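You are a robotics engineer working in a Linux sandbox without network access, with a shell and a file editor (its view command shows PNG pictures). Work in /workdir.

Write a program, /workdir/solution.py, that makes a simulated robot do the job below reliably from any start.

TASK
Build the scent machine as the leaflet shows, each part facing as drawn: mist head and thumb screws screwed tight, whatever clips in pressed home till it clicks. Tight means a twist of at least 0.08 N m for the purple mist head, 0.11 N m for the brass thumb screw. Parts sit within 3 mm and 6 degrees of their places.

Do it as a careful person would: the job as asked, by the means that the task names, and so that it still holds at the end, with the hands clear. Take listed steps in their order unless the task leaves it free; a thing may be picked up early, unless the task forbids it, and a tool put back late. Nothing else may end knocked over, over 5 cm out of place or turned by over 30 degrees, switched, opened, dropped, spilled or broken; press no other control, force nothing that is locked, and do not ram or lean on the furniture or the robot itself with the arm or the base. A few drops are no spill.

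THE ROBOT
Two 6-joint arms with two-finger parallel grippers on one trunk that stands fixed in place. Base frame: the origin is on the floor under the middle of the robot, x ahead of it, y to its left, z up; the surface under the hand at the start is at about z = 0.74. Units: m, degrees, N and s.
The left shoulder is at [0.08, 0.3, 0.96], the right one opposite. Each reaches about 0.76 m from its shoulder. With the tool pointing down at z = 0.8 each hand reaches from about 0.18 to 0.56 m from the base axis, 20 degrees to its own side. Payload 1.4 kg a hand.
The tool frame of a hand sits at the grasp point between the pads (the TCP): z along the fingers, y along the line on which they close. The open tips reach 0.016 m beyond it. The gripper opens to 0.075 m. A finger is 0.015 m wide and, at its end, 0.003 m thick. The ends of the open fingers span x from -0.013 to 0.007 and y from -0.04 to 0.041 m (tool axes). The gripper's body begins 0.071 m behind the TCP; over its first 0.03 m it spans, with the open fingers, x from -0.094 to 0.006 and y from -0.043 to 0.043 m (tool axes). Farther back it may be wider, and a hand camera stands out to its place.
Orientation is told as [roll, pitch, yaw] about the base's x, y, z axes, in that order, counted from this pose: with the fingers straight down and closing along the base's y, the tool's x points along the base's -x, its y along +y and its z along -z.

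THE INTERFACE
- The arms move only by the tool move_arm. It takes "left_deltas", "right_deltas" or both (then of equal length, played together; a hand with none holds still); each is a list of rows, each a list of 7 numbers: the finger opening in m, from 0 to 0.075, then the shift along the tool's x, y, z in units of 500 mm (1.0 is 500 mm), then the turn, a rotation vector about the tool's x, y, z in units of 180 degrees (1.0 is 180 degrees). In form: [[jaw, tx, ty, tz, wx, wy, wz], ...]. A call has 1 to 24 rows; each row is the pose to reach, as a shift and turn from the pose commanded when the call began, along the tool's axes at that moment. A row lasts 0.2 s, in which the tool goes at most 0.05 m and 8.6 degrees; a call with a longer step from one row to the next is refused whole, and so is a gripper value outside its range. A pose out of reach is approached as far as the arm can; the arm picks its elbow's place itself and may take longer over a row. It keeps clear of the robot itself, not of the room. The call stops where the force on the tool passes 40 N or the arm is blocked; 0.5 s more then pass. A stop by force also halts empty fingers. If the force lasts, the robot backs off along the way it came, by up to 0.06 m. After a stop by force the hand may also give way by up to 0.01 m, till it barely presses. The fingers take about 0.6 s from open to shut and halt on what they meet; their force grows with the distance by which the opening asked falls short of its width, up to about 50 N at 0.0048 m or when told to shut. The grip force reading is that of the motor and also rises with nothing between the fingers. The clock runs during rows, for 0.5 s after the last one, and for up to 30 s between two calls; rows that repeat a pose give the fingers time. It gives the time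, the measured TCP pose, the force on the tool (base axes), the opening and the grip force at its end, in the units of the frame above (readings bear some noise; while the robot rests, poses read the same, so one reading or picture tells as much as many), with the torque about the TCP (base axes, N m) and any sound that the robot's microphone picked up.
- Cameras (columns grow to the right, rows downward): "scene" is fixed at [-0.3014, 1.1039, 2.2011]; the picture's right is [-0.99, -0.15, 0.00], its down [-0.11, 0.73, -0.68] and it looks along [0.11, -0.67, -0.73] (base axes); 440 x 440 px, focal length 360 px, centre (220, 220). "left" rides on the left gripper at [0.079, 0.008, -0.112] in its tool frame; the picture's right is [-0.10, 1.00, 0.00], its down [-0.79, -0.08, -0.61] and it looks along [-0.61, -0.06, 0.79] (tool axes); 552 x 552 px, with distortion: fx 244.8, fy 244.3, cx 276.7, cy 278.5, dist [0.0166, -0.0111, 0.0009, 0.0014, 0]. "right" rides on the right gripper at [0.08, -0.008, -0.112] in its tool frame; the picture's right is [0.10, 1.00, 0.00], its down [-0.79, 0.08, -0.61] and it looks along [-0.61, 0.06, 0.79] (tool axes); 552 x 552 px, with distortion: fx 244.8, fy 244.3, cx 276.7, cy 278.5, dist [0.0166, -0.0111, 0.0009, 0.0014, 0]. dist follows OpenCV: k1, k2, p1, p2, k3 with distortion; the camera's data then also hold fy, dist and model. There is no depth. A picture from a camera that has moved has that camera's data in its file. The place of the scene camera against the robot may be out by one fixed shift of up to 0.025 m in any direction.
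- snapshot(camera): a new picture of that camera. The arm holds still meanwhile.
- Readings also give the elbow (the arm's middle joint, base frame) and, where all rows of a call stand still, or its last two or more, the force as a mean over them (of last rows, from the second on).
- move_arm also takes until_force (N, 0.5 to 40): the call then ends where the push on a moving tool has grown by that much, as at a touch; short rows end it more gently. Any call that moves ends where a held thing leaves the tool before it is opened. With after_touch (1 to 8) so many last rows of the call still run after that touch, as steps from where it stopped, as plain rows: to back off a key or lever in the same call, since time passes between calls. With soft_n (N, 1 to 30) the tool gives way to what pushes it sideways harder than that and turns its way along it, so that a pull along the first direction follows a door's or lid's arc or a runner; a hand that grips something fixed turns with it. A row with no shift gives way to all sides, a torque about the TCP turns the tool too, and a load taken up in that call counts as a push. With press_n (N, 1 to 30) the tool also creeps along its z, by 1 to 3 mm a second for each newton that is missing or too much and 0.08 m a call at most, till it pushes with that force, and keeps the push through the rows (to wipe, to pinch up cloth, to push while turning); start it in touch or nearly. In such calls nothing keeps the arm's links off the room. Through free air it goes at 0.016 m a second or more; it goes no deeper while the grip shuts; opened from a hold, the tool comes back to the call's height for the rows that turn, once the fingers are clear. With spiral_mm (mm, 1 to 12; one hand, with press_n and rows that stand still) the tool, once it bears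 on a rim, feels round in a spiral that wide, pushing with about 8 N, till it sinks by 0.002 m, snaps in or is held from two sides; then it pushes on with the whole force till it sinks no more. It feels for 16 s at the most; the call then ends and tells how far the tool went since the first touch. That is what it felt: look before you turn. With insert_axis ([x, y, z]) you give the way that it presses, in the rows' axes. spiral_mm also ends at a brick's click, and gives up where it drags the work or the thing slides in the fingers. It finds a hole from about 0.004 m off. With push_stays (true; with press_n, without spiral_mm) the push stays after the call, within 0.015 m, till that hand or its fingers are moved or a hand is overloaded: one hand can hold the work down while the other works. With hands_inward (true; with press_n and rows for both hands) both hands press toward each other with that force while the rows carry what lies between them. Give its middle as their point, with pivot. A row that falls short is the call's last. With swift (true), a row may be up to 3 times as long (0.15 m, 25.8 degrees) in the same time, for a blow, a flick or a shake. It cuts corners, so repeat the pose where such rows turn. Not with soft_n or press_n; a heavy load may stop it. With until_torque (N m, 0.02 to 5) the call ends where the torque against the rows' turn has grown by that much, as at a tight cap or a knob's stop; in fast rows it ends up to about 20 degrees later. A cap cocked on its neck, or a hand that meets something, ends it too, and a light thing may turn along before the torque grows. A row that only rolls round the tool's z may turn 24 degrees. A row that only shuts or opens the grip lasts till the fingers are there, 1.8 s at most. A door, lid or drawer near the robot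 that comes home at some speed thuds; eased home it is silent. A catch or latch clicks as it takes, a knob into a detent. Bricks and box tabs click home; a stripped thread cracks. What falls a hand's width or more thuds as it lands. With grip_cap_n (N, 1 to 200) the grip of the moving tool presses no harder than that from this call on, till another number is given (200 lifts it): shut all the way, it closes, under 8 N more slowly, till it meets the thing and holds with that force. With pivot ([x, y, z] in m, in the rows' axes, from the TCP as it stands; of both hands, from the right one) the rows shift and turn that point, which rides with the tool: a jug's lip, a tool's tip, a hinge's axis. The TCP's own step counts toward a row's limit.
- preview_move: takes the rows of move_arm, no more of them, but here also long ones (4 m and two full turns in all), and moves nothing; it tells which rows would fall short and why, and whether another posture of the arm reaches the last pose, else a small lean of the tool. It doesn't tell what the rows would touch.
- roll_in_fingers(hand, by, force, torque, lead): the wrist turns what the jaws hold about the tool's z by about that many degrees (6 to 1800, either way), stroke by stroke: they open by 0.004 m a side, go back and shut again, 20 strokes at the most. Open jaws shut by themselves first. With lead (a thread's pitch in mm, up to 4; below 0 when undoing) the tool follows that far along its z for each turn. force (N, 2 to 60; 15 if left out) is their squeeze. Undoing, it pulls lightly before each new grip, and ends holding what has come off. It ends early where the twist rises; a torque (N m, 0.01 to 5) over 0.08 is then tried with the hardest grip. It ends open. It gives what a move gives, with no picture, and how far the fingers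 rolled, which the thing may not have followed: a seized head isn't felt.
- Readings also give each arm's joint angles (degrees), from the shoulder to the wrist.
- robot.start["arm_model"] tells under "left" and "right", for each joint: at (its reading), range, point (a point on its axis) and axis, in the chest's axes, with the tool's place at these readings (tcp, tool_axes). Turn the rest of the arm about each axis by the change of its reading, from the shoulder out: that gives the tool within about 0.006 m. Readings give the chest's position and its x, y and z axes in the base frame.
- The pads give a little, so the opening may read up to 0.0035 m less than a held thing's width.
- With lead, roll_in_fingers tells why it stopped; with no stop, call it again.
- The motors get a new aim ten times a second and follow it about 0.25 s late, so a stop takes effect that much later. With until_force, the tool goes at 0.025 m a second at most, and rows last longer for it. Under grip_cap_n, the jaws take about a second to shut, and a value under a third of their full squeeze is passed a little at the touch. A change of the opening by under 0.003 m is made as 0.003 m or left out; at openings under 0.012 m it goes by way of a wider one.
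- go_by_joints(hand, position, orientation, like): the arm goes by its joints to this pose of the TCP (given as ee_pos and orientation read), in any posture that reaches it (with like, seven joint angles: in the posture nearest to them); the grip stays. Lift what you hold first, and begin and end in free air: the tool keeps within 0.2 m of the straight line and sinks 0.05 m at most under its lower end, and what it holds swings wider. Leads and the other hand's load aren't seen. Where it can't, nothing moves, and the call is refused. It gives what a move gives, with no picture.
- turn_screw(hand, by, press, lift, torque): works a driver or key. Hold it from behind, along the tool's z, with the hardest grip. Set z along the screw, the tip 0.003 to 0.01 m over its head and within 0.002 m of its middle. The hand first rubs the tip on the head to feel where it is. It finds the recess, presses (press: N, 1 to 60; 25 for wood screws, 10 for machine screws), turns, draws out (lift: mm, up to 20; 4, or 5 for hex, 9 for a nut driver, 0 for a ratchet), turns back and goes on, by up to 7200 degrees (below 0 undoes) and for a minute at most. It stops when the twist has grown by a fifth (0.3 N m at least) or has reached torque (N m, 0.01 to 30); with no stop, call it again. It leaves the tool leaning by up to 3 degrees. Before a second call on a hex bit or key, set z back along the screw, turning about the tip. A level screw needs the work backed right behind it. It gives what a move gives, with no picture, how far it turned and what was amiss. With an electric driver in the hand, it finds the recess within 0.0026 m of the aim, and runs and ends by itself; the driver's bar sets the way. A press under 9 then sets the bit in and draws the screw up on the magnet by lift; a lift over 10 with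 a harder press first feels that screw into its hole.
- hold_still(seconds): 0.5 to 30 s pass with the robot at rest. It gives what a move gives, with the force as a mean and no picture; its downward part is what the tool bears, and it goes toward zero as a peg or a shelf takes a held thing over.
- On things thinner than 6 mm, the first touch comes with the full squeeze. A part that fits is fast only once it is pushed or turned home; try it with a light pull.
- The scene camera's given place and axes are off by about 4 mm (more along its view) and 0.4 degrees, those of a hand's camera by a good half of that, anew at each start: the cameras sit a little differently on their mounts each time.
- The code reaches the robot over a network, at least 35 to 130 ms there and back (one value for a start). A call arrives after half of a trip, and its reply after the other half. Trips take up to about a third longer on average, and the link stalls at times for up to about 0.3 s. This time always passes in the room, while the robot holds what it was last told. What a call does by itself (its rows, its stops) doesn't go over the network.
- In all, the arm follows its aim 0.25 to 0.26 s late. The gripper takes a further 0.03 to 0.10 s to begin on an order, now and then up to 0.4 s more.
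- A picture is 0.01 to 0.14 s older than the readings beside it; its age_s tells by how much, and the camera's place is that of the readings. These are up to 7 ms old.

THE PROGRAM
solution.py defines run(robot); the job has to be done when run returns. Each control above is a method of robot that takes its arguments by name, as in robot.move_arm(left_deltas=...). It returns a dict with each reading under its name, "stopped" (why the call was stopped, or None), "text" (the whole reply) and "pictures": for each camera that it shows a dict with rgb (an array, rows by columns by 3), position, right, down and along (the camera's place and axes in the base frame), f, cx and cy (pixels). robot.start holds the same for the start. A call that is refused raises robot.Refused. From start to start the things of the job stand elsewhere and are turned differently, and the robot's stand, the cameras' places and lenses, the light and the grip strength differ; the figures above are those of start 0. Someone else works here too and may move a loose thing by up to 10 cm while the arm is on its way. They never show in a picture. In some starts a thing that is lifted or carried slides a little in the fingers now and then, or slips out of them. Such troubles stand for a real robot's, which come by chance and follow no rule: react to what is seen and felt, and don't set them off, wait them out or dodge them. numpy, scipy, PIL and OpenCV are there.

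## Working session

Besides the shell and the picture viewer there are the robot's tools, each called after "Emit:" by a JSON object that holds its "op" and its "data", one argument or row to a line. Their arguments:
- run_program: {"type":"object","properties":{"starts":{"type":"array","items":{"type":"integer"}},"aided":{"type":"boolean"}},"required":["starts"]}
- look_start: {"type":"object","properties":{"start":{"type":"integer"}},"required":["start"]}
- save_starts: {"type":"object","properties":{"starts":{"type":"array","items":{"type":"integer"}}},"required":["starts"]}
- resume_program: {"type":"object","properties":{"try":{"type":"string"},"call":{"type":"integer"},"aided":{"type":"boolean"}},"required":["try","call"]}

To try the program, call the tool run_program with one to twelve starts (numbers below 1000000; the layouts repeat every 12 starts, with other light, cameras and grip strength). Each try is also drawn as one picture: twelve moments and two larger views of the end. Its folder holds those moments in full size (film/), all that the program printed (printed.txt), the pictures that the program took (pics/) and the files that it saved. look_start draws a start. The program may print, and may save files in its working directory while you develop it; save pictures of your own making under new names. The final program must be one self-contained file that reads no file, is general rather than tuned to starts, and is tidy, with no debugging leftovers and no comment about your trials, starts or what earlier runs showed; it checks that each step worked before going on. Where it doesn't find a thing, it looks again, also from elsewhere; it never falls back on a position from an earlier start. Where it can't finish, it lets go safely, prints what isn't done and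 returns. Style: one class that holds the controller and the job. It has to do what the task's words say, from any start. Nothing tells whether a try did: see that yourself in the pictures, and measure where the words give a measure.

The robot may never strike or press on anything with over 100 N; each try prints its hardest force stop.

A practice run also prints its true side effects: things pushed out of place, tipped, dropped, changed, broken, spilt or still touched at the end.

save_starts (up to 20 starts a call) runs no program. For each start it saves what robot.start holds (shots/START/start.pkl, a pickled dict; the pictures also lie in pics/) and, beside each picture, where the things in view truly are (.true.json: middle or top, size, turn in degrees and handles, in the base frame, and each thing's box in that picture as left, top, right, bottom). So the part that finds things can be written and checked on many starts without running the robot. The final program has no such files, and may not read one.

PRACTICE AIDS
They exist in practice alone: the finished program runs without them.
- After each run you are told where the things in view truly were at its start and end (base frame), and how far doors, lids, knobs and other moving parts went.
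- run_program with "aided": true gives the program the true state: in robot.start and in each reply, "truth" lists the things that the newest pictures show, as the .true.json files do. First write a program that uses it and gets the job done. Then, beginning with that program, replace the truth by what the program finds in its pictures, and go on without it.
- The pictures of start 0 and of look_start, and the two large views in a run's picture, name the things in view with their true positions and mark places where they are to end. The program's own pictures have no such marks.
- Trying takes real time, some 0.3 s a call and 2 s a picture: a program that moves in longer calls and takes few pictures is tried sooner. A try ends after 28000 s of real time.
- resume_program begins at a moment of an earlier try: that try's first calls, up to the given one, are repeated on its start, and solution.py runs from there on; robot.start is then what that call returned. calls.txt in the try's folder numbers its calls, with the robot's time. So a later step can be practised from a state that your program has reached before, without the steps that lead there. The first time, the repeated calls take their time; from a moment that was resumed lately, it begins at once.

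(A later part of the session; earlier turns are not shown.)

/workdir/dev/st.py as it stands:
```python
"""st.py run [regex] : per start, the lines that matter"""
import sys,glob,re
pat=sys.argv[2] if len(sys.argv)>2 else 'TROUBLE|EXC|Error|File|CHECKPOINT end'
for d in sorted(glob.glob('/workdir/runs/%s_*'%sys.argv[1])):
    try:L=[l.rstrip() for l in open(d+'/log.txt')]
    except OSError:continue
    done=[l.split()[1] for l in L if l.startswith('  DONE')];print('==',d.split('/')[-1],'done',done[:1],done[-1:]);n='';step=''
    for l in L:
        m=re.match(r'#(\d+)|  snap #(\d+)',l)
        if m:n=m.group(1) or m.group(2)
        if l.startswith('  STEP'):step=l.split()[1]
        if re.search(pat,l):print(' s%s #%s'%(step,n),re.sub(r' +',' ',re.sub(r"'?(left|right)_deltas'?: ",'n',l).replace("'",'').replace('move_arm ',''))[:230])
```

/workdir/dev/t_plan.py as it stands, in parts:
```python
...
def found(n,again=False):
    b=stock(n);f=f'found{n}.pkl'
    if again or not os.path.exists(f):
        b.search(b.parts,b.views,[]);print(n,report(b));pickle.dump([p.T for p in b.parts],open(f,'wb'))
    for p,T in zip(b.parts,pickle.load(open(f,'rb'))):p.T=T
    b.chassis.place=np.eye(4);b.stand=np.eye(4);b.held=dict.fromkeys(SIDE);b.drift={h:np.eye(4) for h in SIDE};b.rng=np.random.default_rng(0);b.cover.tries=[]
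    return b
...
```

```bash
cd /workdir/dev; sed -i 's/b.cover.tries=\[\]$/b.cover.tries=[]\n    for t in (*b.large.values(),*b.parts):t.turns=SYMMETRY.get(t.kind)/' t_plan.py; (timeout 550 python3 t_plan.py 48 49 50 51 52 53 > /tmp/a.txt 2>&1 &  FLIP=strap,wheel timeout 550 python3 t_plan.py 42 43 44 45 46 47 > /tmp/b.txt 2>&1; wait); cat /tmp/a.txt /tmp/b.txt
```

```text
48 stand 16 [ 400. -100.  -90.] aside [] cell 4.8 cell 7.1 cell 2.2 cell 3.6 card 7.9HH stra 4.1 filt 0.0 fan 0.9 bott 1.2 pump 2.5 tube 3.3 brid 0.7 mist 3.6 cove 2.5 scre 3.9 scre 0.4 whee 1.4 nozz 7.7 (36s)
49 stand 57 [440. -70. -90.] aside ['cell'] cell 9.4 cell 5.4 cell 1.2 cell 4.1 card 10.9HH stra 6.3 filt 0.0 fan 0.6 bott 0.1 pump 0.6 tube 2.8 brid 1.4 mist 4.9 cove 2.5 scre 1.0 scre 3.9 whee 1.2 nozz 5.8 (32s)
50 stand 50 [440.  40. -90.] aside [] cell 4.0 cell 5.6 cell 5.1 cell 10.7 card 6.1H stra 4.1 filt 0.3 fan 1.4 bott 1.2 pump 1.7 tube 9.4 brid 4.6H mist 15.4HH cove 2.5 scre 5.6H scre 0.4 whee 1.2 nozz 1.1 (39s)
51 stand 16 [ 400. -100.  -90.] aside [] cell 4.1 cell 23.9HH cell 5.4 cell 6.9H card 8.1HH stra 5.6 filt 0.0 fan 10.7H bott 0.9 pump 3.1 tube 0.3 brid 3.8 mist 4.1 cove 2.4 scre 0.4 scre 0.4 whee 2.0 nozz 0.4 (25s)
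52 stand 26 [420. -90. -90.] aside [] cell 4.0 cell 5.4 cell 6.1H cell 7.4H card 8.1HH stra 4.1 filt 2.7 fan 4.5H bott 0.1 pump 3.1 tube 0.3 brid 5.9 mist 4.6 cove 2.7 scre 1.0 scre 10.5H whee 1.3 nozz 8.7 (24s)
53 stand 48 [430. -80. -90.] aside ['cell'] cell 7.1 cell 6.7 cell 6.6H cell 1.2 card 9.5HH stra 3.6 filt 0.0 fan 1.4 bott 1.2 pump 4.2 tube 1.2 brid 0.7 mist head MISSING cove 2.5 scre 7.3 scre 3.2 whee 1.2 nozz 0.9 (28s)
42 stand 48 [440. 110. -90.] aside ['strap'] [down strap 12.8 [497. 599.  34.]] cell 6.4 cell 4.0 cell 2.1 cell 2.0 card 6.3H stra 7.2H [down strap 10.9 [498. 354.  31.]] filt 0.8 fan 2.4 bott 2.0 pump 2.5 tube 1.1 brid 8.8 mist 4.6H cove 2.5 scre 5.3 scre 0.4 whee 7.8H nozz 3.8 (45s)
43 stand 55 [440.  20. -90.] aside ['cell'] cell 6.1 cell 8.3 cell 2.8 cell 2.0 card 7.6H stra 12.7H [down strap 9.6 [471. 508.  15.]] filt 0.0 fan 2.8 bott 2.0 pump 3.1 tube 0.3 brid 1.8 mist 4.0 cove 2.5 scre 2.4 scre 4.5 whee 5.1H nozz 2.0 (26s)
44 stand 35 [430.  90. -90.] aside [] cell 4.8 cell 5.3 cell 1.7 cell 6.7 card 7.0H stra 10.6H [down strap 9.3 [442. 553.   5.]] filt 0.5 fan 1.4 bott 1.3 pump 2.1 tube 0.6 brid 5.6 mist 5.1H cove 2.5 scre 3.9 scre 2.0 whee 6.1H nozz 0.4 (23s)
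45 stand 36 [430. -80. -90.] aside [] cell 4.0 cell 6.0 cell 5.7 cell 4.6 card 26.7DOWN -> 8.5HH stra 9.7H [down strap 10.7 [448. 434.  34.]] filt 0.0 fan 3.0 bott 0.1 pump 3.1 tube 0.3 brid 1.6 mist 6.8H cove 2.5 scre 0.6 scre 0.4 whee 5.7H nozz 8.6 (31s)
46 stand 19 [400. -90. -90.] aside [] cell 7.8 cell 8.9 cell 3.5 cell 2.4 card 7.9HH stra 11.4H [down strap 10.8 [436. 438.  34.]] filt 0.1 fan 0.6 bott 0.1 pump 0.6 tube 2.0 brid 2.0 mist 6.3H cove 2.5 scre 3.6 scre 0.4 whee 6.1H nozz 5.8 (25s)
47 stand 33 [430.  40. -90.] aside [] cell 4.0 cell 4.4 cell 6.0 cell 7.4H card 8.1HH stra 12.0H [down strap 10.5 [473. 613.   6.]] filt 0.5 fan 5.5H bott 2.0 pump 1.9 tube 0.3 brid 1.3 mist 5.3 cove 2.5 scre 2.7 scre 0.4 whee 6.6H nozz 0.7 (29s)
```

```bash
cd /workdir/dev; K=strap,nozzle timeout 550 python3 t_plan.py 48 50 2>&1 | cut -c1-200 | grep "^plan"; python3 st.py 046 'plan (strap|nozzle)' | cut -c1-140 | head -20
```

```text
plan strap 4.12  left [] 16 [ -0.  -26.5  14. ] tilts 12.89 0.00 z 35.50 [4.1, 23.3, 5.7, 25.1]
plan nozzle 7.73 bold left [] 22 [7.8  0.   7.51] tilts 29.69 30.00 z 90.00 [7.7, 20.4, inf, inf]
plan strap 4.12  left [] 16 [ -0.  -26.5  14. ] tilts 13.61 0.00 z 35.50 [4.1, 23.3, inf, inf]
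plan nozzle 1.05  left [] 22 [-0.43  0.    8.09] tilts 9.55 10.00 z 89.00 [1.1, 20.4, inf, inf]
== 046_start54 done ['0'] ['17']
 s5 #412  plan strap 1.52 left [] 16 [ 0. 3.73 13.54] tilts 9.40 10.00 z 35.50 [1.5, 20.4, inf, inf]
 s17 #1406  plan nozzle 5.99 bold left [] 22 [-5.86 0. 8.7 ] tilts 17.22 20.00 z 89.00 [6.0, 23.8, inf, inf]
== 046_start55 done ['0'] ['4']
 s5 #500  plan strap 4.41 left [] 16 [-0. -3.73 13.54] tilts 16.68 10.00 z 35.50 [4.4, 23.8, inf, inf]
 s5 #521  plan strap 1.99 left [] 16 [ -0. -26.5 12. ] tilts 1.03 0.00 z 35.50 [2.0, 21.0, inf, inf]
== 046_start56 done ['0'] ['14']
 s5 #400  plan strap 3.70 left [] 16 [-0. -1.5 12. ] tilts 1.83 0.00 z 35.50 [3.7, 22.7, inf, inf]
== 046_start57 done ['0'] ['13']
 s5 #733  plan strap 5.44 left [] 16 [ -0. -26.5 14. ] tilts 14.39 0.00 z 35.50 [5.4, 23.5, inf, inf]
== 046_start58 done ['0'] ['17']
 s5 #585  plan strap 4.12 left [] 16 [ -0. -26.5 14. ] tilts 13.03 0.00 z 35.50 [4.1, 23.3, inf, inf]
 s17 #1600  plan nozzle 3.55 right [] 22 [5.86 0. 8.7 ] tilts 20.33 20.00 z 89.00 [5.0, 21.1, 3.5, 22.1]
 s17 #1612  plan nozzle 4.37 right [] 22 [5.86 0. 8.7 ] tilts 20.96 20.00 z 89.00 [5.2, 21.2, 4.4, 23.7]
 s17 #1624  plan nozzle 3.48 right [] 22 [5.86 0. 8.7 ] tilts 20.21 20.00 z 89.00 [5.1, 22.0, 3.5, 22.8]
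 s17 #1636  plan nozzle 4.85 right [] 22 [-5.86 0. 8.7 ] tilts 19.48 20.00 z 89.00 [6.1, 22.4, 4.9, 24.2]
 s17 #1648  plan nozzle 3.67 right [] 22 [5.86 0. 8.7 ] tilts 20.02 20.00 z 89.00 [5.8, 21.9, 3.7, 23.0]
 s17 #1660  plan nozzle 4.32 right [] 22 [-5.86 0. 8.7 ] tilts 18.81 20.00 z 89.00 [inf, 22.6, 4.3, 23.7]
== 046_start59 done ['0'] ['17']
 s5 #498  plan strap 3.61 left [] 16 [-0. -3.73 13.54] tilts 16.72 10.00 z 35.50 [3.6, 23.3, inf, inf]
```

Emit:
{"op": "run_program", "data": {
  "starts": [60,61,62,63,64,65,66,67,68],
  "aided": true
}}

```text
start 60: the program ran to its end; ended at 2753 s after 1673 calls; force stops 0; side effects: none; picture: runs/047_start60/film.png
truly, at the start (base frame, m): scent machine chassis middle [0.51, -0.123, 0.784], turned 97.0 degrees; black fan middle [0.524, -0.286, 0.76], turned 25.0 degrees; yellow air filter middle [0.412, -0.449, 0.768], turned -90.0 degrees; air pump middle [0.628, -0.402, 0.771], turned -40.0 degrees; square oil bottle middle [0.567, -0.437, 0.769], turned 28.0 degrees; white suction tube middle [0.493, -0.483, 0.763], turned -118.0 degrees; white cover middle [0.572, 0.185, 0.794], turned -90.0 degrees; blue cell middle [0.343, 0.3, 0.747], turned -69.0 degrees; blue cell middle [0.42, 0.18, 0.753], turned 40.0 degrees; blue cell middle [0.448, 0.268, 0.756], turned -90.0 degrees; blue cell middle [0.428, 0.103, 0.753], turned 107.0 degrees; red cell strap middle [0.467, 0.13, 0.751], turned 0.0 degrees; green circuit card middle [0.361, -0.555, 0.746], turned -76.0 degrees; orange air bridge middle [0.46, -0.416, 0.753], turned 100.0 degrees; purple mist head middle [0.593, -0.338, 0.761], turned -168.0 degrees; brass thumb screw middle [0.641, -0.508, 0.758], turned 83.0 degrees
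truly, at the end (base frame, m): scent machine chassis middle [0.391, -0.091, 0.784], turned -91.0 degrees; white cover middle [0.391, -0.09, 0.791], turned -91.0 degrees; brass thumb screw middle [0.44, -0.058, 0.821], turned -135.0 degrees; brass thumb screw middle [0.341, -0.186, 0.819], turned 75.0 degrees; silver nozzle middle [0.414, -0.158, 0.829], turned 155.0 degrees; black timer wheel middle [0.343, -0.135, 0.827], turned -85.0 degrees; machine fittings board middle [0.512, -0.449, 0.763], turned -90.0 degrees; machine parts board middle [0.503, 0.186, 0.745], turned -90.0 degrees

start 61: the program ran to its end; ended at 3444 s after 2188 calls; force stops 0; side effects: sm head is still touched; sm cover is still touched; sm nozzle is still touched; picture: runs/047_start61/film.png
truly, at the start (base frame, m): scent machine chassis middle [0.575, -0.076, 0.784], turned 43.0 degrees; black fan middle [0.544, -0.309, 0.766], turned -104.0 degrees; yellow air filter middle [0.453, -0.375, 0.768], turned -90.0 degrees; air pump middle [0.395, -0.315, 0.765], turned 93.0 degrees; square oil bottle middle [0.48, -0.448, 0.769], turned 180.0 degrees; white suction tube middle [0.67, -0.288, 0.769], turned -111.0 degrees; white cover middle [0.622, 0.235, 0.794], turned -90.0 degrees; blue cell middle [0.404, 0.299, 0.755], turned 14.0 degrees; blue cell middle [0.46, 0.052, 0.747], turned 35.0 degrees; blue cell middle [0.384, 0.195, 0.747], turned 25.0 degrees; blue cell middle [0.499, 0.335, 0.758], turned -4.0 degrees; red cell strap middle [0.517, 0.18, 0.751], turned 0.0 degrees; orange air bridge middle [0.494, -0.279, 0.753], turned 55.0 degrees; purple mist head middle [0.605, -0.406, 0.761], turned -170.0 degrees; brass thumb screw middle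 [0.423, -0.495, 0.758], turned 59.0 degrees; brass thumb screw middle [0.666, -0.446, 0.758], turned -125.0 degrees
truly, at the end (base frame, m): scent machine chassis middle [0.382, 0.193, 0.784], turned 10.0 degrees; white cover middle [0.383, 0.194, 0.791], turned 10.0 degrees; purple mist head middle [0.448, 0.23, 0.805], turned -91.0 degrees; silver nozzle middle [0.457, 0.215, 0.829], turned -67.0 degrees; machine parts board middle [0.547, 0.414, 0.745], turned -110.0 degrees; machine fittings board middle [0.553, -0.375, 0.763], turned -90.0 degrees

start 62: the program ran to its end; ended at 2029 s after 1308 calls; force stops 0; side effects: sm strap is still touched; picture: runs/047_start62/film.png
truly, at the start (base frame, m): scent machine chassis middle [0.586, 0.016, 0.784], turned -174.0 degrees; black fan middle [0.573, -0.178, 0.766], turned -137.0 degrees; air pump middle [0.5, -0.233, 0.771], turned 98.0 degrees; square oil bottle middle [0.573, -0.339, 0.769], turned -124.0 degrees; white suction tube middle [0.62, -0.176, 0.751], turned -6.0 degrees; white cover middle [0.622, 0.335, 0.794], turned -90.0 degrees; blue cell middle [0.449, 0.295, 0.753], turned 59.0 degrees; blue cell middle [0.522, 0.483, 0.747], turned 9.0 degrees; blue cell middle [0.612, 0.492, 0.747], turned -5.0 degrees; blue cell middle [0.434, 0.435, 0.758], turned 67.0 degrees; red cell strap middle [0.517, 0.28, 0.751], turned 0.0 degrees; green circuit card middle [0.41, -0.137, 0.747], turned -69.0 degrees; orange air bridge middle [0.512, -0.121, 0.747], turned 3.0 degrees; purple mist head middle [0.711, -0.27, 0.755], turned -100.0 degrees; brass thumb screw middle [0.396, -0.312, 0.752], turned 52.0 degrees; brass thumb screw middle [0.529, -0.457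, 0.752], turned 97.0 degrees
truly, at the end (base frame, m): scent machine chassis middle [0.439, 0.031, 0.784], turned -91.0 degrees; black fan middle [0.573, -0.178, 0.766], turned -137.0 degrees; yellow air filter middle [0.453, -0.275, 0.768], turned -90.0 degrees; air pump middle [0.5, -0.233, 0.771], turned 98.0 degrees; square oil bottle middle [0.573, -0.339, 0.769], turned -124.0 degrees; white suction tube middle [0.62, -0.176, 0.751], turned -6.0 degrees; white cover middle [0.622, 0.335, 0.794], turned -90.0 degrees; blue cell middle [0.478, 0.106, 0.763], turned -91.0 degrees; blue cell middle [0.427, 0.106, 0.763], turned -90.0 degrees; blue cell middle [0.452, 0.106, 0.763], turned -91.0 degrees; blue cell middle [0.401, 0.106, 0.763], turned -91.0 degrees; red cell strap middle [0.44, 0.106, 0.776], turned 90.0 degrees; green circuit card middle [0.413, -0.035, 0.766], turned -91.0 degrees; orange air bridge middle [0.512, -0.121, 0.747], turned 3.0 degrees; purple mist head middle [0.711, -0.27, 0.755], turned -100.0 degrees; brass thumb screw middle [0.396, -0.312, 0.752], turned 52.0 degrees

start 63: the program ran to its end; ended at 3949 s after 2292 calls; force stops 1, the hardest at 40 N; side effects: none; picture: runs/047_start63/film.png
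truly, at the start (base frame, m): scent machine chassis middle [0.537, -0.105, 0.784], turned 160.0 degrees; black fan middle [0.662, -0.35, 0.746], turned -56.0 degrees; yellow air filter middle [0.396, -0.413, 0.768], turned -89.0 degrees; air pump middle [0.661, -0.455, 0.765], turned 24.0 degrees; square oil bottle middle [0.562, -0.358, 0.769], turned 97.0 degrees; white suction tube middle [0.378, -0.536, 0.769], turned 54.0 degrees; white cover middle [0.572, 0.185, 0.794], turned -90.0 degrees; blue cell middle [0.447, 0.219, 0.753], turned 13.0 degrees; blue cell middle [0.381, 0.219, 0.756], turned 96.0 degrees; blue cell middle [0.398, 0.351, 0.747], turned 167.0 degrees; blue cell middle [0.478, 0.268, 0.756], turned -90.0 degrees; red cell strap middle [0.467, 0.13, 0.751], turned 0.0 degrees; green circuit card middle [0.496, -0.32, 0.75], turned 71.0 degrees; purple mist head middle [0.517, -0.433, 0.761], turned -5.0 degrees; brass thumb screw middle [0.368, -0.355, 0.758], turned -166.0 degrees; brass thumb screw middle [0.443, -0.372, 0.758], turned 112.0 degrees
truly, at the end (base frame, m): scent machine chassis middle [0.383, -0.105, 0.784], turned -93.0 degrees; white cover middle [0.384, -0.104, 0.791], turned -93.0 degrees; purple mist head middle [0.404, -0.175, 0.804], turned -57.0 degrees; brass thumb screw middle [0.33, -0.198, 0.819], turned 91.0 degrees; brass thumb screw middle [0.433, -0.074, 0.821], turned 139.0 degrees; silver nozzle middle [0.404, -0.174, 0.829], turned 116.0 degrees; black timer wheel middle [0.334, -0.147, 0.827], turned -66.0 degrees; machine fittings board middle [0.496, -0.411, 0.763], turned -89.0 degrees; machine parts board middle [0.504, 0.185, 0.745], turned -90.0 degrees

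start 64: the program ran to its end; ended at 6445 s after 4019 calls; force stops 0; side effects: sm nozzle is still touched; picture: runs/047_start64/film.png
truly, at the start (base frame, m): scent machine chassis middle [0.559, -0.075, 0.784], turned -162.0 degrees; black fan middle [0.434, -0.394, 0.763], turned 92.0 degrees; yellow air filter middle [0.455, -0.375, 0.768], turned -90.0 degrees; air pump middle [0.712, -0.359, 0.765], turned -33.0 degrees; square oil bottle middle [0.551, -0.335, 0.769], turned 39.0 degrees; white suction tube middle [0.408, -0.515, 0.763], turned -135.0 degrees; white cover middle [0.623, 0.238, 0.794], turned -92.0 degrees; blue cell middle [0.569, 0.388, 0.747], turned -13.0 degrees; blue cell middle [0.483, 0.367, 0.758], turned 60.0 degrees; blue cell middle [0.4, 0.166, 0.754], turned -161.0 degrees; blue cell middle [0.377, 0.193, 0.747], turned 116.0 degrees; red cell strap middle [0.517, 0.187, 0.751], turned -2.0 degrees; green circuit card middle [0.571, -0.237, 0.746], turned 169.0 degrees; orange air bridge middle [0.705, -0.229, 0.747], turned -178.0 degrees; purple mist head middle [0.496, -0.34, 0.761], turned 14.0 degrees; brass thumb screw middle [0.575, -0.481, 0.758], turned -87.0 degrees
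truly, at the end (base frame, m): scent machine chassis middle [0.44, -0.089, 0.784], turned -89.0 degrees; white cover middle [0.439, -0.09, 0.791], turned -89.0 degrees; purple mist head middle [0.467, -0.157, 0.804], turned -11.0 degrees; brass thumb screw middle [0.394, -0.186, 0.819], turned -29.0 degrees; silver nozzle middle [0.465, -0.161, 0.842], turned 30.0 degrees; black timer wheel middle [0.394, -0.135, 0.827], turned 115.0 degrees; machine fittings board middle [0.553, -0.375, 0.763], turned -90.0 degrees; scent machine leaflet middle [0.84, 0.025, 0.873], turned -88.0 degrees; machine parts board middle [0.553, 0.241, 0.745], turned -92.0 degrees

start 65: the program ran to its end; ended at 2549 s after 1604 calls; force stops 0; side effects: none; picture: runs/047_start65/film.png
truly, at the start (base frame, m): scent machine chassis middle [0.604, -0.113, 0.784], turned -119.0 degrees; black fan middle [0.563, -0.44, 0.766], turned -47.0 degrees; yellow air filter middle [0.44, -0.427, 0.768], turned -90.0 degrees; air pump middle [0.712, -0.397, 0.765], turned -30.0 degrees; square oil bottle middle [0.556, -0.516, 0.769], turned -12.0 degrees; white suction tube middle [0.604, -0.409, 0.769], turned -67.0 degrees; white cover middle [0.622, 0.185, 0.794], turned -90.0 degrees; blue cell middle [0.519, 0.247, 0.758], turned 119.0 degrees; blue cell middle [0.4, 0.329, 0.747], turned 175.0 degrees; blue cell middle [0.46, 0.046, 0.754], turned -84.0 degrees; blue cell middle [0.393, 0.175, 0.752], turned -153.0 degrees; red cell strap middle [0.517, 0.13, 0.751], turned 0.0 degrees; green circuit card middle [0.524, -0.383, 0.75], turned 167.0 degrees; purple mist head middle [0.41, -0.239, 0.755], turned 88.0 degrees; brass thumb screw middle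 [0.624, -0.474, 0.758], turned -48.0 degrees; brass thumb screw middle [0.663, -0.459, 0.758], turned -85.0 degrees
truly, at the end (base frame, m): scent machine chassis middle [0.444, -0.079, 0.784], turned -92.0 degrees; white cover middle [0.444, -0.079, 0.791], turned -92.0 degrees; brass thumb screw middle [0.393, -0.174, 0.819], turned -29.0 degrees; brass thumb screw middle [0.493, -0.047, 0.821], turned -22.0 degrees; silver nozzle middle [0.466, -0.147, 0.829], turned -136.0 degrees; black timer wheel middle [0.395, -0.123, 0.827], turned 53.0 degrees; machine fittings board middle [0.54, -0.428, 0.763], turned -90.0 degrees

start 66: the program ran to its end; ended at 1119 s after 675 calls; force stops 1, the hardest at 40 N; side effects: none; picture: runs/047_start66/film.png
truly, at the start (base frame, m): scent machine chassis middle [0.52, 0.075, 0.784], turned 175.0 degrees; black fan middle [0.413, -0.368, 0.76], turned 175.0 degrees; yellow air filter middle [0.453, -0.225, 0.768], turned -90.0 degrees; air pump middle [0.593, -0.132, 0.771], turned 96.0 degrees; square oil bottle middle [0.637, -0.323, 0.769], turned -56.0 degrees; white suction tube middle [0.562, -0.183, 0.769], turned 133.0 degrees; white cover middle [0.622, 0.385, 0.794], turned -90.0 degrees; blue cell middle [0.395, 0.401, 0.747], turned 104.0 degrees; blue cell middle [0.465, 0.413, 0.753], turned 43.0 degrees; blue cell middle [0.386, 0.533, 0.747], turned 24.0 degrees; red cell strap middle [0.488, 0.236, 0.745], turned 88.0 degrees; green circuit card middle [0.392, -0.082, 0.744], turned -141.0 degrees; orange air bridge middle [0.65, -0.261, 0.753], turned 173.0 degrees; purple mist head middle [0.514, -0.179, 0.761], turned -34.0 degrees; brass thumb screw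 middle [0.696, -0.083, 0.752], turned 30.0 degrees; brass thumb screw middle [0.399, -0.219, 0.752], turned -164.0 degrees
truly, at the end (base frame, m): scent machine chassis middle [0.446, 0.114, 0.784], turned -89.0 degrees; black fan middle [0.424, 0.121, 0.764], turned -89.0 degrees; yellow air filter middle [0.4, 0.12, 0.764], turned -89.0 degrees; air pump middle [0.593, -0.132, 0.771], turned 96.0 degrees; square oil bottle middle [0.473, 0.046, 0.767], turned 2.0 degrees; white cover middle [0.622, 0.385, 0.794], turned -90.0 degrees; blue cell middle [0.432, 0.188, 0.763], turned -88.0 degrees; blue cell middle [0.483, 0.19, 0.763], turned -88.0 degrees; blue cell middle [0.406, 0.188, 0.763], turned -90.0 degrees; blue cell middle [0.457, 0.189, 0.763], turned -90.0 degrees; red cell strap middle [0.444, 0.189, 0.776], turned 91.0 degrees; green circuit card middle [0.423, 0.047, 0.766], turned -88.0 degrees; purple mist head middle [0.516, -0.181, 0.761], turned -47.0 degrees; brass thumb screw middle [0.696, -0.083, 0.752], turned 30.0 degrees; brass thumb screw middle [0.399, -0.219, 0.752], turned -164.0 degrees; silver nozzle middle [0.589, 0.235, 0.749], turned 122.0 degrees

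start 67: the program ran to its end; ended at 3978 s after 2426 calls; force stops 0; side effects: none; picture: runs/047_start67/film.png
truly, at the start (base frame, m): scent machine chassis middle [0.536, -0.005, 0.784], turned -30.0 degrees; black fan middle [0.612, -0.446, 0.766], turned -31.0 degrees; yellow air filter middle [0.482, -0.342, 0.768], turned -88.0 degrees; air pump middle [0.692, -0.396, 0.771], turned -61.0 degrees; square oil bottle middle [0.622, -0.238, 0.769], turned -156.0 degrees; white suction tube middle [0.404, -0.195, 0.763], turned -110.0 degrees; white cover middle [0.622, 0.285, 0.794], turned -90.0 degrees; blue cell middle [0.47, 0.402, 0.758], turned 136.0 degrees; blue cell middle [0.438, 0.316, 0.755], turned 161.0 degrees; blue cell middle [0.448, 0.121, 0.747], turned 0.0 degrees; blue cell middle [0.528, 0.368, 0.756], turned -90.0 degrees; red cell strap middle [0.517, 0.23, 0.751], turned 0.0 degrees; green circuit card middle [0.534, -0.181, 0.744], turned 4.0 degrees; orange air bridge middle [0.557, -0.287, 0.753], turned 35.0 degrees; purple mist head middle [0.605, -0.348, 0.761], turned 152.0 degrees; brass thumb screw middle [0.403, -0.322, 0.752], turned -86.0 degrees
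truly, at the end (base frame, m): scent machine chassis middle [0.448, 0.029, 0.784], turned -105.0 degrees; white cover middle [0.449, 0.029, 0.791], turned -105.0 degrees; brass thumb screw middle [0.377, -0.052, 0.819], turned 96.0 degrees; silver nozzle middle [0.455, -0.044, 0.829], turned -108.0 degrees; black timer wheel middle [0.391, -0.003, 0.827], turned -40.0 degrees; machine parts board middle [0.554, 0.286, 0.745], turned -90.0 degrees; machine fittings board middle [0.582, -0.338, 0.763], turned -88.0 degrees

start 68: the program ran to its end; ended at 4242 s after 2403 calls; force stops 0; side effects: sm base on the floor; sm cell on the floor; sm cell on the floor; sm cell on the floor; sm cell on the floor; sm circuit on the floor; picture: runs/047_start68/film.png
truly, at the start (base frame, m): scent machine chassis middle [0.506, 0.051, 0.784], turned -93.0 degrees; black fan middle [0.401, -0.284, 0.76], turned 106.0 degrees; air pump middle [0.53, -0.134, 0.765], turned -171.0 degrees; square oil bottle middle [0.611, -0.298, 0.769], turned 176.0 degrees; white suction tube middle [0.464, -0.255, 0.769], turned 48.0 degrees; white cover middle [0.622, 0.349, 0.794], turned -89.0 degrees; blue cell middle [0.393, 0.465, 0.747], turned -81.0 degrees; blue cell middle [0.467, 0.429, 0.756], turned -89.0 degrees; blue cell middle [0.386, 0.295, 0.747], turned 133.0 degrees; blue cell middle [0.546, 0.496, 0.747], turned 0.0 degrees; red cell strap middle [0.518, 0.292, 0.751], turned 1.0 degrees; green circuit card middle [0.448, -0.121, 0.744], turned -113.0 degrees; orange air bridge middle [0.617, -0.184, 0.753], turned -9.0 degrees; purple mist head middle [0.687, -0.133, 0.755], turned -12.0 degrees; brass thumb screw middle [0.663,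 -0.351, 0.758], turned 167.0 degrees; brass thumb screw middle [0.619, -0.364, 0.758], turned -34.0 degrees
truly, at the end (base frame, m): scent machine chassis middle [0.011, -0.361, 0.044], turned -173.0 degrees; black fan middle [0.203, -0.102, 0.052], turned 139.0 degrees; yellow air filter middle [0.154, -0.075, 0.062], turned 2.0 degrees; square oil bottle middle [0.264, 0.359, 0.023], turned -36.0 degrees; white cover middle [0.622, 0.349, 0.794], turned -89.0 degrees; red cell strap middle [0.086, -0.351, 0.036], turned 8.0 degrees; purple mist head middle [0.687, -0.133, 0.755], turned -12.0 degrees; brass thumb screw middle [0.618, -0.391, 0.758], turned -23.0 degrees; silver nozzle middle [0.477, 0.378, 0.755], turned -105.0 degrees; black timer wheel middle [0.433, 0.37, 0.753], turned 172.0 degrees; machine fittings board middle [0.559, -0.334, 0.763], turned -80.0 degrees; machine parts board middle [0.554, 0.348, 0.745], turned -89.0 degrees
```

```bash
cd /workdir; python3 dev/st.py 047 | cut -c1-260 | head -150; tail -3 /tmp/mem.log
```

```text
== 047_start60 done ['0'] ['17']
 s5 #437  TROUBLE the left hand did not get through its move (stopped in row 5 (left hand): the held thing left the tool; the commanded pose is now the measured one)
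 s5 #584  TROUBLE the strap did not click
 s5 #606  TROUBLE the strap did not click
 s11 #932  TROUBLE the right hand did not get through its move (stopped in row 6 (right hand): the held thing left the tool; the commanded pose is now the measured one)
 s11 #989  TROUBLE the left hand did not get through its move (stopped in row 6 (left hand): the arm was blocked (hand on something outside); the commanded pose is now the measured one)
 s14 #1309  TROUBLE the screw is not tight
 s14 #1341  TROUBLE the screw is not tight
 s17 #1671  CHECKPOINT end call 1671 clock 2747 real 2120 cpu 184
== 047_start61 done ['0'] ['16']
 s14 #1088  TROUBLE the screw is not tight
 s14 #1122  TROUBLE the screw is not tight
 s14 #1197  TROUBLE the screw is not tight
 s15 #1380  TROUBLE the screw does not go in
 s15 #1467  TROUBLE the screw is not tight
 s15 #1498  TROUBLE the screw is not tight
 s15 #1529  TROUBLE the screw is not tight
 s15 #1570  TROUBLE the screw is not tight
 s15 #1601  TROUBLE the screw is not tight
 s15 #1633  TROUBLE the screw is not tight
 s15 #1665  TROUBLE the screw is not tight
 s15 #1698  TROUBLE the screw is not tight
 s15 #1740  TROUBLE the screw is not tight
 s15 #1770  TROUBLE the screw is not tight
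 s16 #1840  TROUBLE the wheel is not where it was
 s17 #2004  TROUBLE the fingers shut to 0 mm on the nozzle
 s17 #2026  TROUBLE the nozzle is not in the fingers as it should be
 s17 #2079  TROUBLE the left hand did not get through its move (stopped in row 6 (left hand): the arm was blocked (hand on something outside); the commanded pose is now the measured one)
 s17 #2106  TROUBLE the right hand did not get through its move (None)
 s17 #2127  TROUBLE the nozzle has to be taken in another way
 s17 #2134  TROUBLE the left hand did not get through its move (None)
 s17 #2141  TROUBLE the left hand did not get through its move (None)
 s17 #2148  TROUBLE the left hand did not get through its move (None)
 s17 #2155  TROUBLE the left hand did not get through its move (None)
 s17 #2160  TROUBLE the left hand did not get through its move (None)
 s17 #2167  TROUBLE the left hand did not get through its move (None)
 s17 #2174  TROUBLE the left hand did not get through its move (None)
 s17 #2181  TROUBLE the left hand did not get through its move (None)
 s17 #2188  TROUBLE the left hand did not get through its move (None)
 s17 #2188  EXC Traceback (most recent call last):
 s17 #2188  File "/workdir/dev/devrun.py", line 51, in go
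 s17 #2188  File "/workdir/dev/devrun.py", line 47, in complete
 s17 #2188  File "/workdir/dev/main.py", line 2431, in complete
== 047_start62 done ['0'] ['4']
 s1 #260  TROUBLE the cell did not click
 s5 #489  TROUBLE the right hand did not get through its move (stopped in row 5 (right hand): the arm was blocked; the commanded pose is now the measured one)
 s5 #552  TROUBLE the right hand did not get through its move (stopped in row 5 (right hand): the arm was blocked; the commanded pose is now the measured one)
 s5 #604  TROUBLE the right hand did not get through its move (stopped in row 6 (right hand): the arm was blocked; the commanded pose is now the measured one)
 s5 #661  TROUBLE the right hand did not get through its move (stopped in row 6 (right hand): the arm was blocked; the commanded pose is now the measured one)
 s5 #714  TROUBLE the right hand did not get through its move (stopped in row 6 (right hand): the arm was blocked; the commanded pose is now the measured one)
 s5 #782  TROUBLE the right hand did not get through its move (stopped in row 6 (right hand): the arm was blocked; the commanded pose is now the measured one)
 s5 #847  TROUBLE the right hand did not get through its move (stopped in row 6 (right hand): the arm was blocked; the commanded pose is now the measured one)
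 s5 #976  TROUBLE the right hand did not get through its move (stopped in row 6 (right hand): the arm was blocked; the commanded pose is now the measured one)
 s5 #1047  TROUBLE the right hand did not get through its move (stopped in row 6 (right hand): the arm was blocked; the commanded pose is now the measured one)
 s5 #1092  TROUBLE the right hand did not get through its move (stopped in row 5 (right hand): the arm was blocked; the commanded pose is now the measured one)
 s5 #1140  TROUBLE the right hand did not get through its move (stopped in row 6 (right hand): the arm was blocked; the commanded pose is now the measured one)
 s5 #1182  TROUBLE the right hand did not get through its move (stopped in row 6 (right hand): the arm was blocked; the commanded pose is now the measured one)
 s5 #1241  TROUBLE the right hand did not get through its move (stopped in row 6 (right hand): the arm was blocked; the commanded pose is now the measured one)
 s5 #1308  TROUBLE the right hand did not get through its move (stopped in row 6 (right hand): the arm was blocked; the commanded pose is now the measured one)
 s5 #1308  EXC Traceback (most recent call last):
 s5 #1308  File "/workdir/dev/devrun.py", line 51, in go
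 s5 #1308  File "/workdir/dev/devrun.py", line 47, in complete
 s5 #1308  File "/workdir/dev/main.py", line 2431, in complete
== 047_start63 done ['0'] ['17']
 s1 #232  TROUBLE the left hand did not get through its move (stopped in row 7 (left hand): the force on the tool passed its limit at 40 N (the readings are from after the stop); the commanded pose is now the measured one)
 s4 #414  TROUBLE the fingers shut to 53 mm on the card
 s4 #446  TROUBLE the card has to be taken in another way
 s7 #622  TROUBLE the machine is not where it was
 s8 #711  TROUBLE the machine is not where it was
 s9 #795  TROUBLE the pump is not in the fingers as it should be
 s13 #1291  TROUBLE the cover does not go in
 s13 #1565  TROUBLE the cover does not go in
 s13 #1786  TROUBLE the cover does not sit in its place
 s16 #2199  TROUBLE the left hand did not get through its move (stopped in row 6 (left hand): the arm was blocked (hand on something outside); the commanded pose is now the measured one)
 s17 #2290  CHECKPOINT end call 2290 clock 3944 real 3034 cpu 191
== 047_start64 done ['0'] ['16']
 s1 #357  TROUBLE the cell cannot be put in as it is held
 s1 #489  TROUBLE the cell cannot be put in as it is held
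 s14 #1405  TROUBLE the screw is not tight
 s17 #1799  TROUBLE the nozzle cannot be handed over as it is held
 s17 #1957  TROUBLE the nozzle does not go in
 s17 #2125  TROUBLE the nozzle does not go in
 s17 #2285  TROUBLE the nozzle does not go in
 s17 #2412  TROUBLE the nozzle does not go in
 s17 #2550  TROUBLE the nozzle does not go in
 s17 #2879  TROUBLE the nozzle does not go in
 s17 #3030  TROUBLE the nozzle does not go in
 s17 #3174  TROUBLE the nozzle does not go in
 s17 #3421  TROUBLE the nozzle does not go in
 s17 #3583  TROUBLE the nozzle does not go in
 s17 #3727  TROUBLE the nozzle does not go in
 s17 #3871  TROUBLE the nozzle does not go in
 s17 #4019  TROUBLE the nozzle does not go in
 s17 #4019  EXC Traceback (most recent call last):
 s17 #4019  File "/workdir/dev/devrun.py", line 51, in go
 s17 #4019  File "/workdir/dev/devrun.py", line 47, in complete
 s17 #4019  File "/workdir/dev/main.py", line 2431, in complete
== 047_start65 done ['0'] ['17']
 s1 #238  TROUBLE the machine is not where it was
 s3 #395  TROUBLE the cell is not where it was
 s8 #803  TROUBLE the bottle cannot be put in as it is held
 s14 #1312  TROUBLE the screw is not tight
 s17 #1602  CHECKPOINT end call 1602 clock 2545 real 2070 cpu 212
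== 047_start66 done ['0'] ['8']
 s4 #364  TROUBLE the right hand did not get through its move (stopped in row 3 (right hand): the force on the tool passed its limit at 40 N (the readings are from after the stop); the commanded pose is now the measured one)
 s4 #432  TROUBLE the right hand did not get through its move (stopped in row 6 (right hand): the arm was blocked; the commanded pose is now the measured one)
 s9 #675  EXC )
 s9 #675  File "/workdir/dev/main.py", line 2418, in complete
 s9 #675  File "/workdir/dev/main.py", line 2402, in next_part
 s9 #675  File "/workdir/dev/main.py", line 1612, in locate
 s9 #675  File "/workdir/dev/main.py", line 1572, in hunt
 s9 #675  File "/workdir/dev/main.py", line 1304, in search
 s9 #675 AttributeError: float object has no attribute astype
== 047_start67 done ['0'] ['17']
 s0 #205  TROUBLE the cell cannot be put in as it is held
 s7 #611  TROUBLE the machine is not where it was
 s8 #642  TROUBLE the machine is not where it was
 s8 #676  TROUBLE the machine is not where it was
 s8 #713  TROUBLE the machine is not where it was
 s12 #998  TROUBLE the machine is not where it was
 s12 #1042  TROUBLE the machine is not where it was
 s12 #1073  TROUBLE the machine is not where it was
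 s12 #1109  TROUBLE the machine is not where it was
 s12 #1173  TROUBLE the mist head does not sit in its place
 s12 #1222  TROUBLE the mist head does not sit in its place
 s12 #1342  TROUBLE the mist head does not go in
 s12 #1436  TROUBLE the mist head does not sit in its place
 s12 #1524  TROUBLE the mist head does not sit in its place
 s12 #1633  TROUBLE the mist head does not sit in its place
 s14 #1861  TROUBLE the screw is not tight
 s14 #1894  TROUBLE the screw is not tight
 s14 #1946  TROUBLE the screw is not tight
 s14 #1976  TROUBLE the screw is not tight
 s16 #2316  TROUBLE the wheel does not go in
 s17 #2424  CHECKPOINT end call 2424 clock 3972 real 3139 cpu 273
== 047_start68 done ['0'] ['10']
 s11 #819  TROUBLE the right hand did not get through its move (stopped in row 6 (right hand): the arm was blocked; the commanded pose is now the measured one)
 s11 #974  TROUBLE the bridge is not to be found
 s11 #1093  TROUBLE the bridge is not to be found
 s11 #1213  TROUBLE the bridge is not to be found
 s11 #1336  TROUBLE the bridge is not to be found
 s11 #1455  TROUBLE the bridge is not to be found
 s11 #1575  TROUBLE the bridge is not to be found
 s11 #1694  TROUBLE the bridge is not to be found
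 s11 #1814  TROUBLE the bridge is not to be found
 s11 #1932  TROUBLE the bridge is not to be found
 s11 #2050  TROUBLE the bridge is not to be found
 s11 #2168  TROUBLE the bridge is not to be found
 s11 #2286  TROUBLE the bridge is not to be found
 s11 #2403  TROUBLE the bridge is not to be found
09:08:46 839 3145 0.13
09:10:47 364 3620 0.01
09:12:47 330 3653 0.00
```

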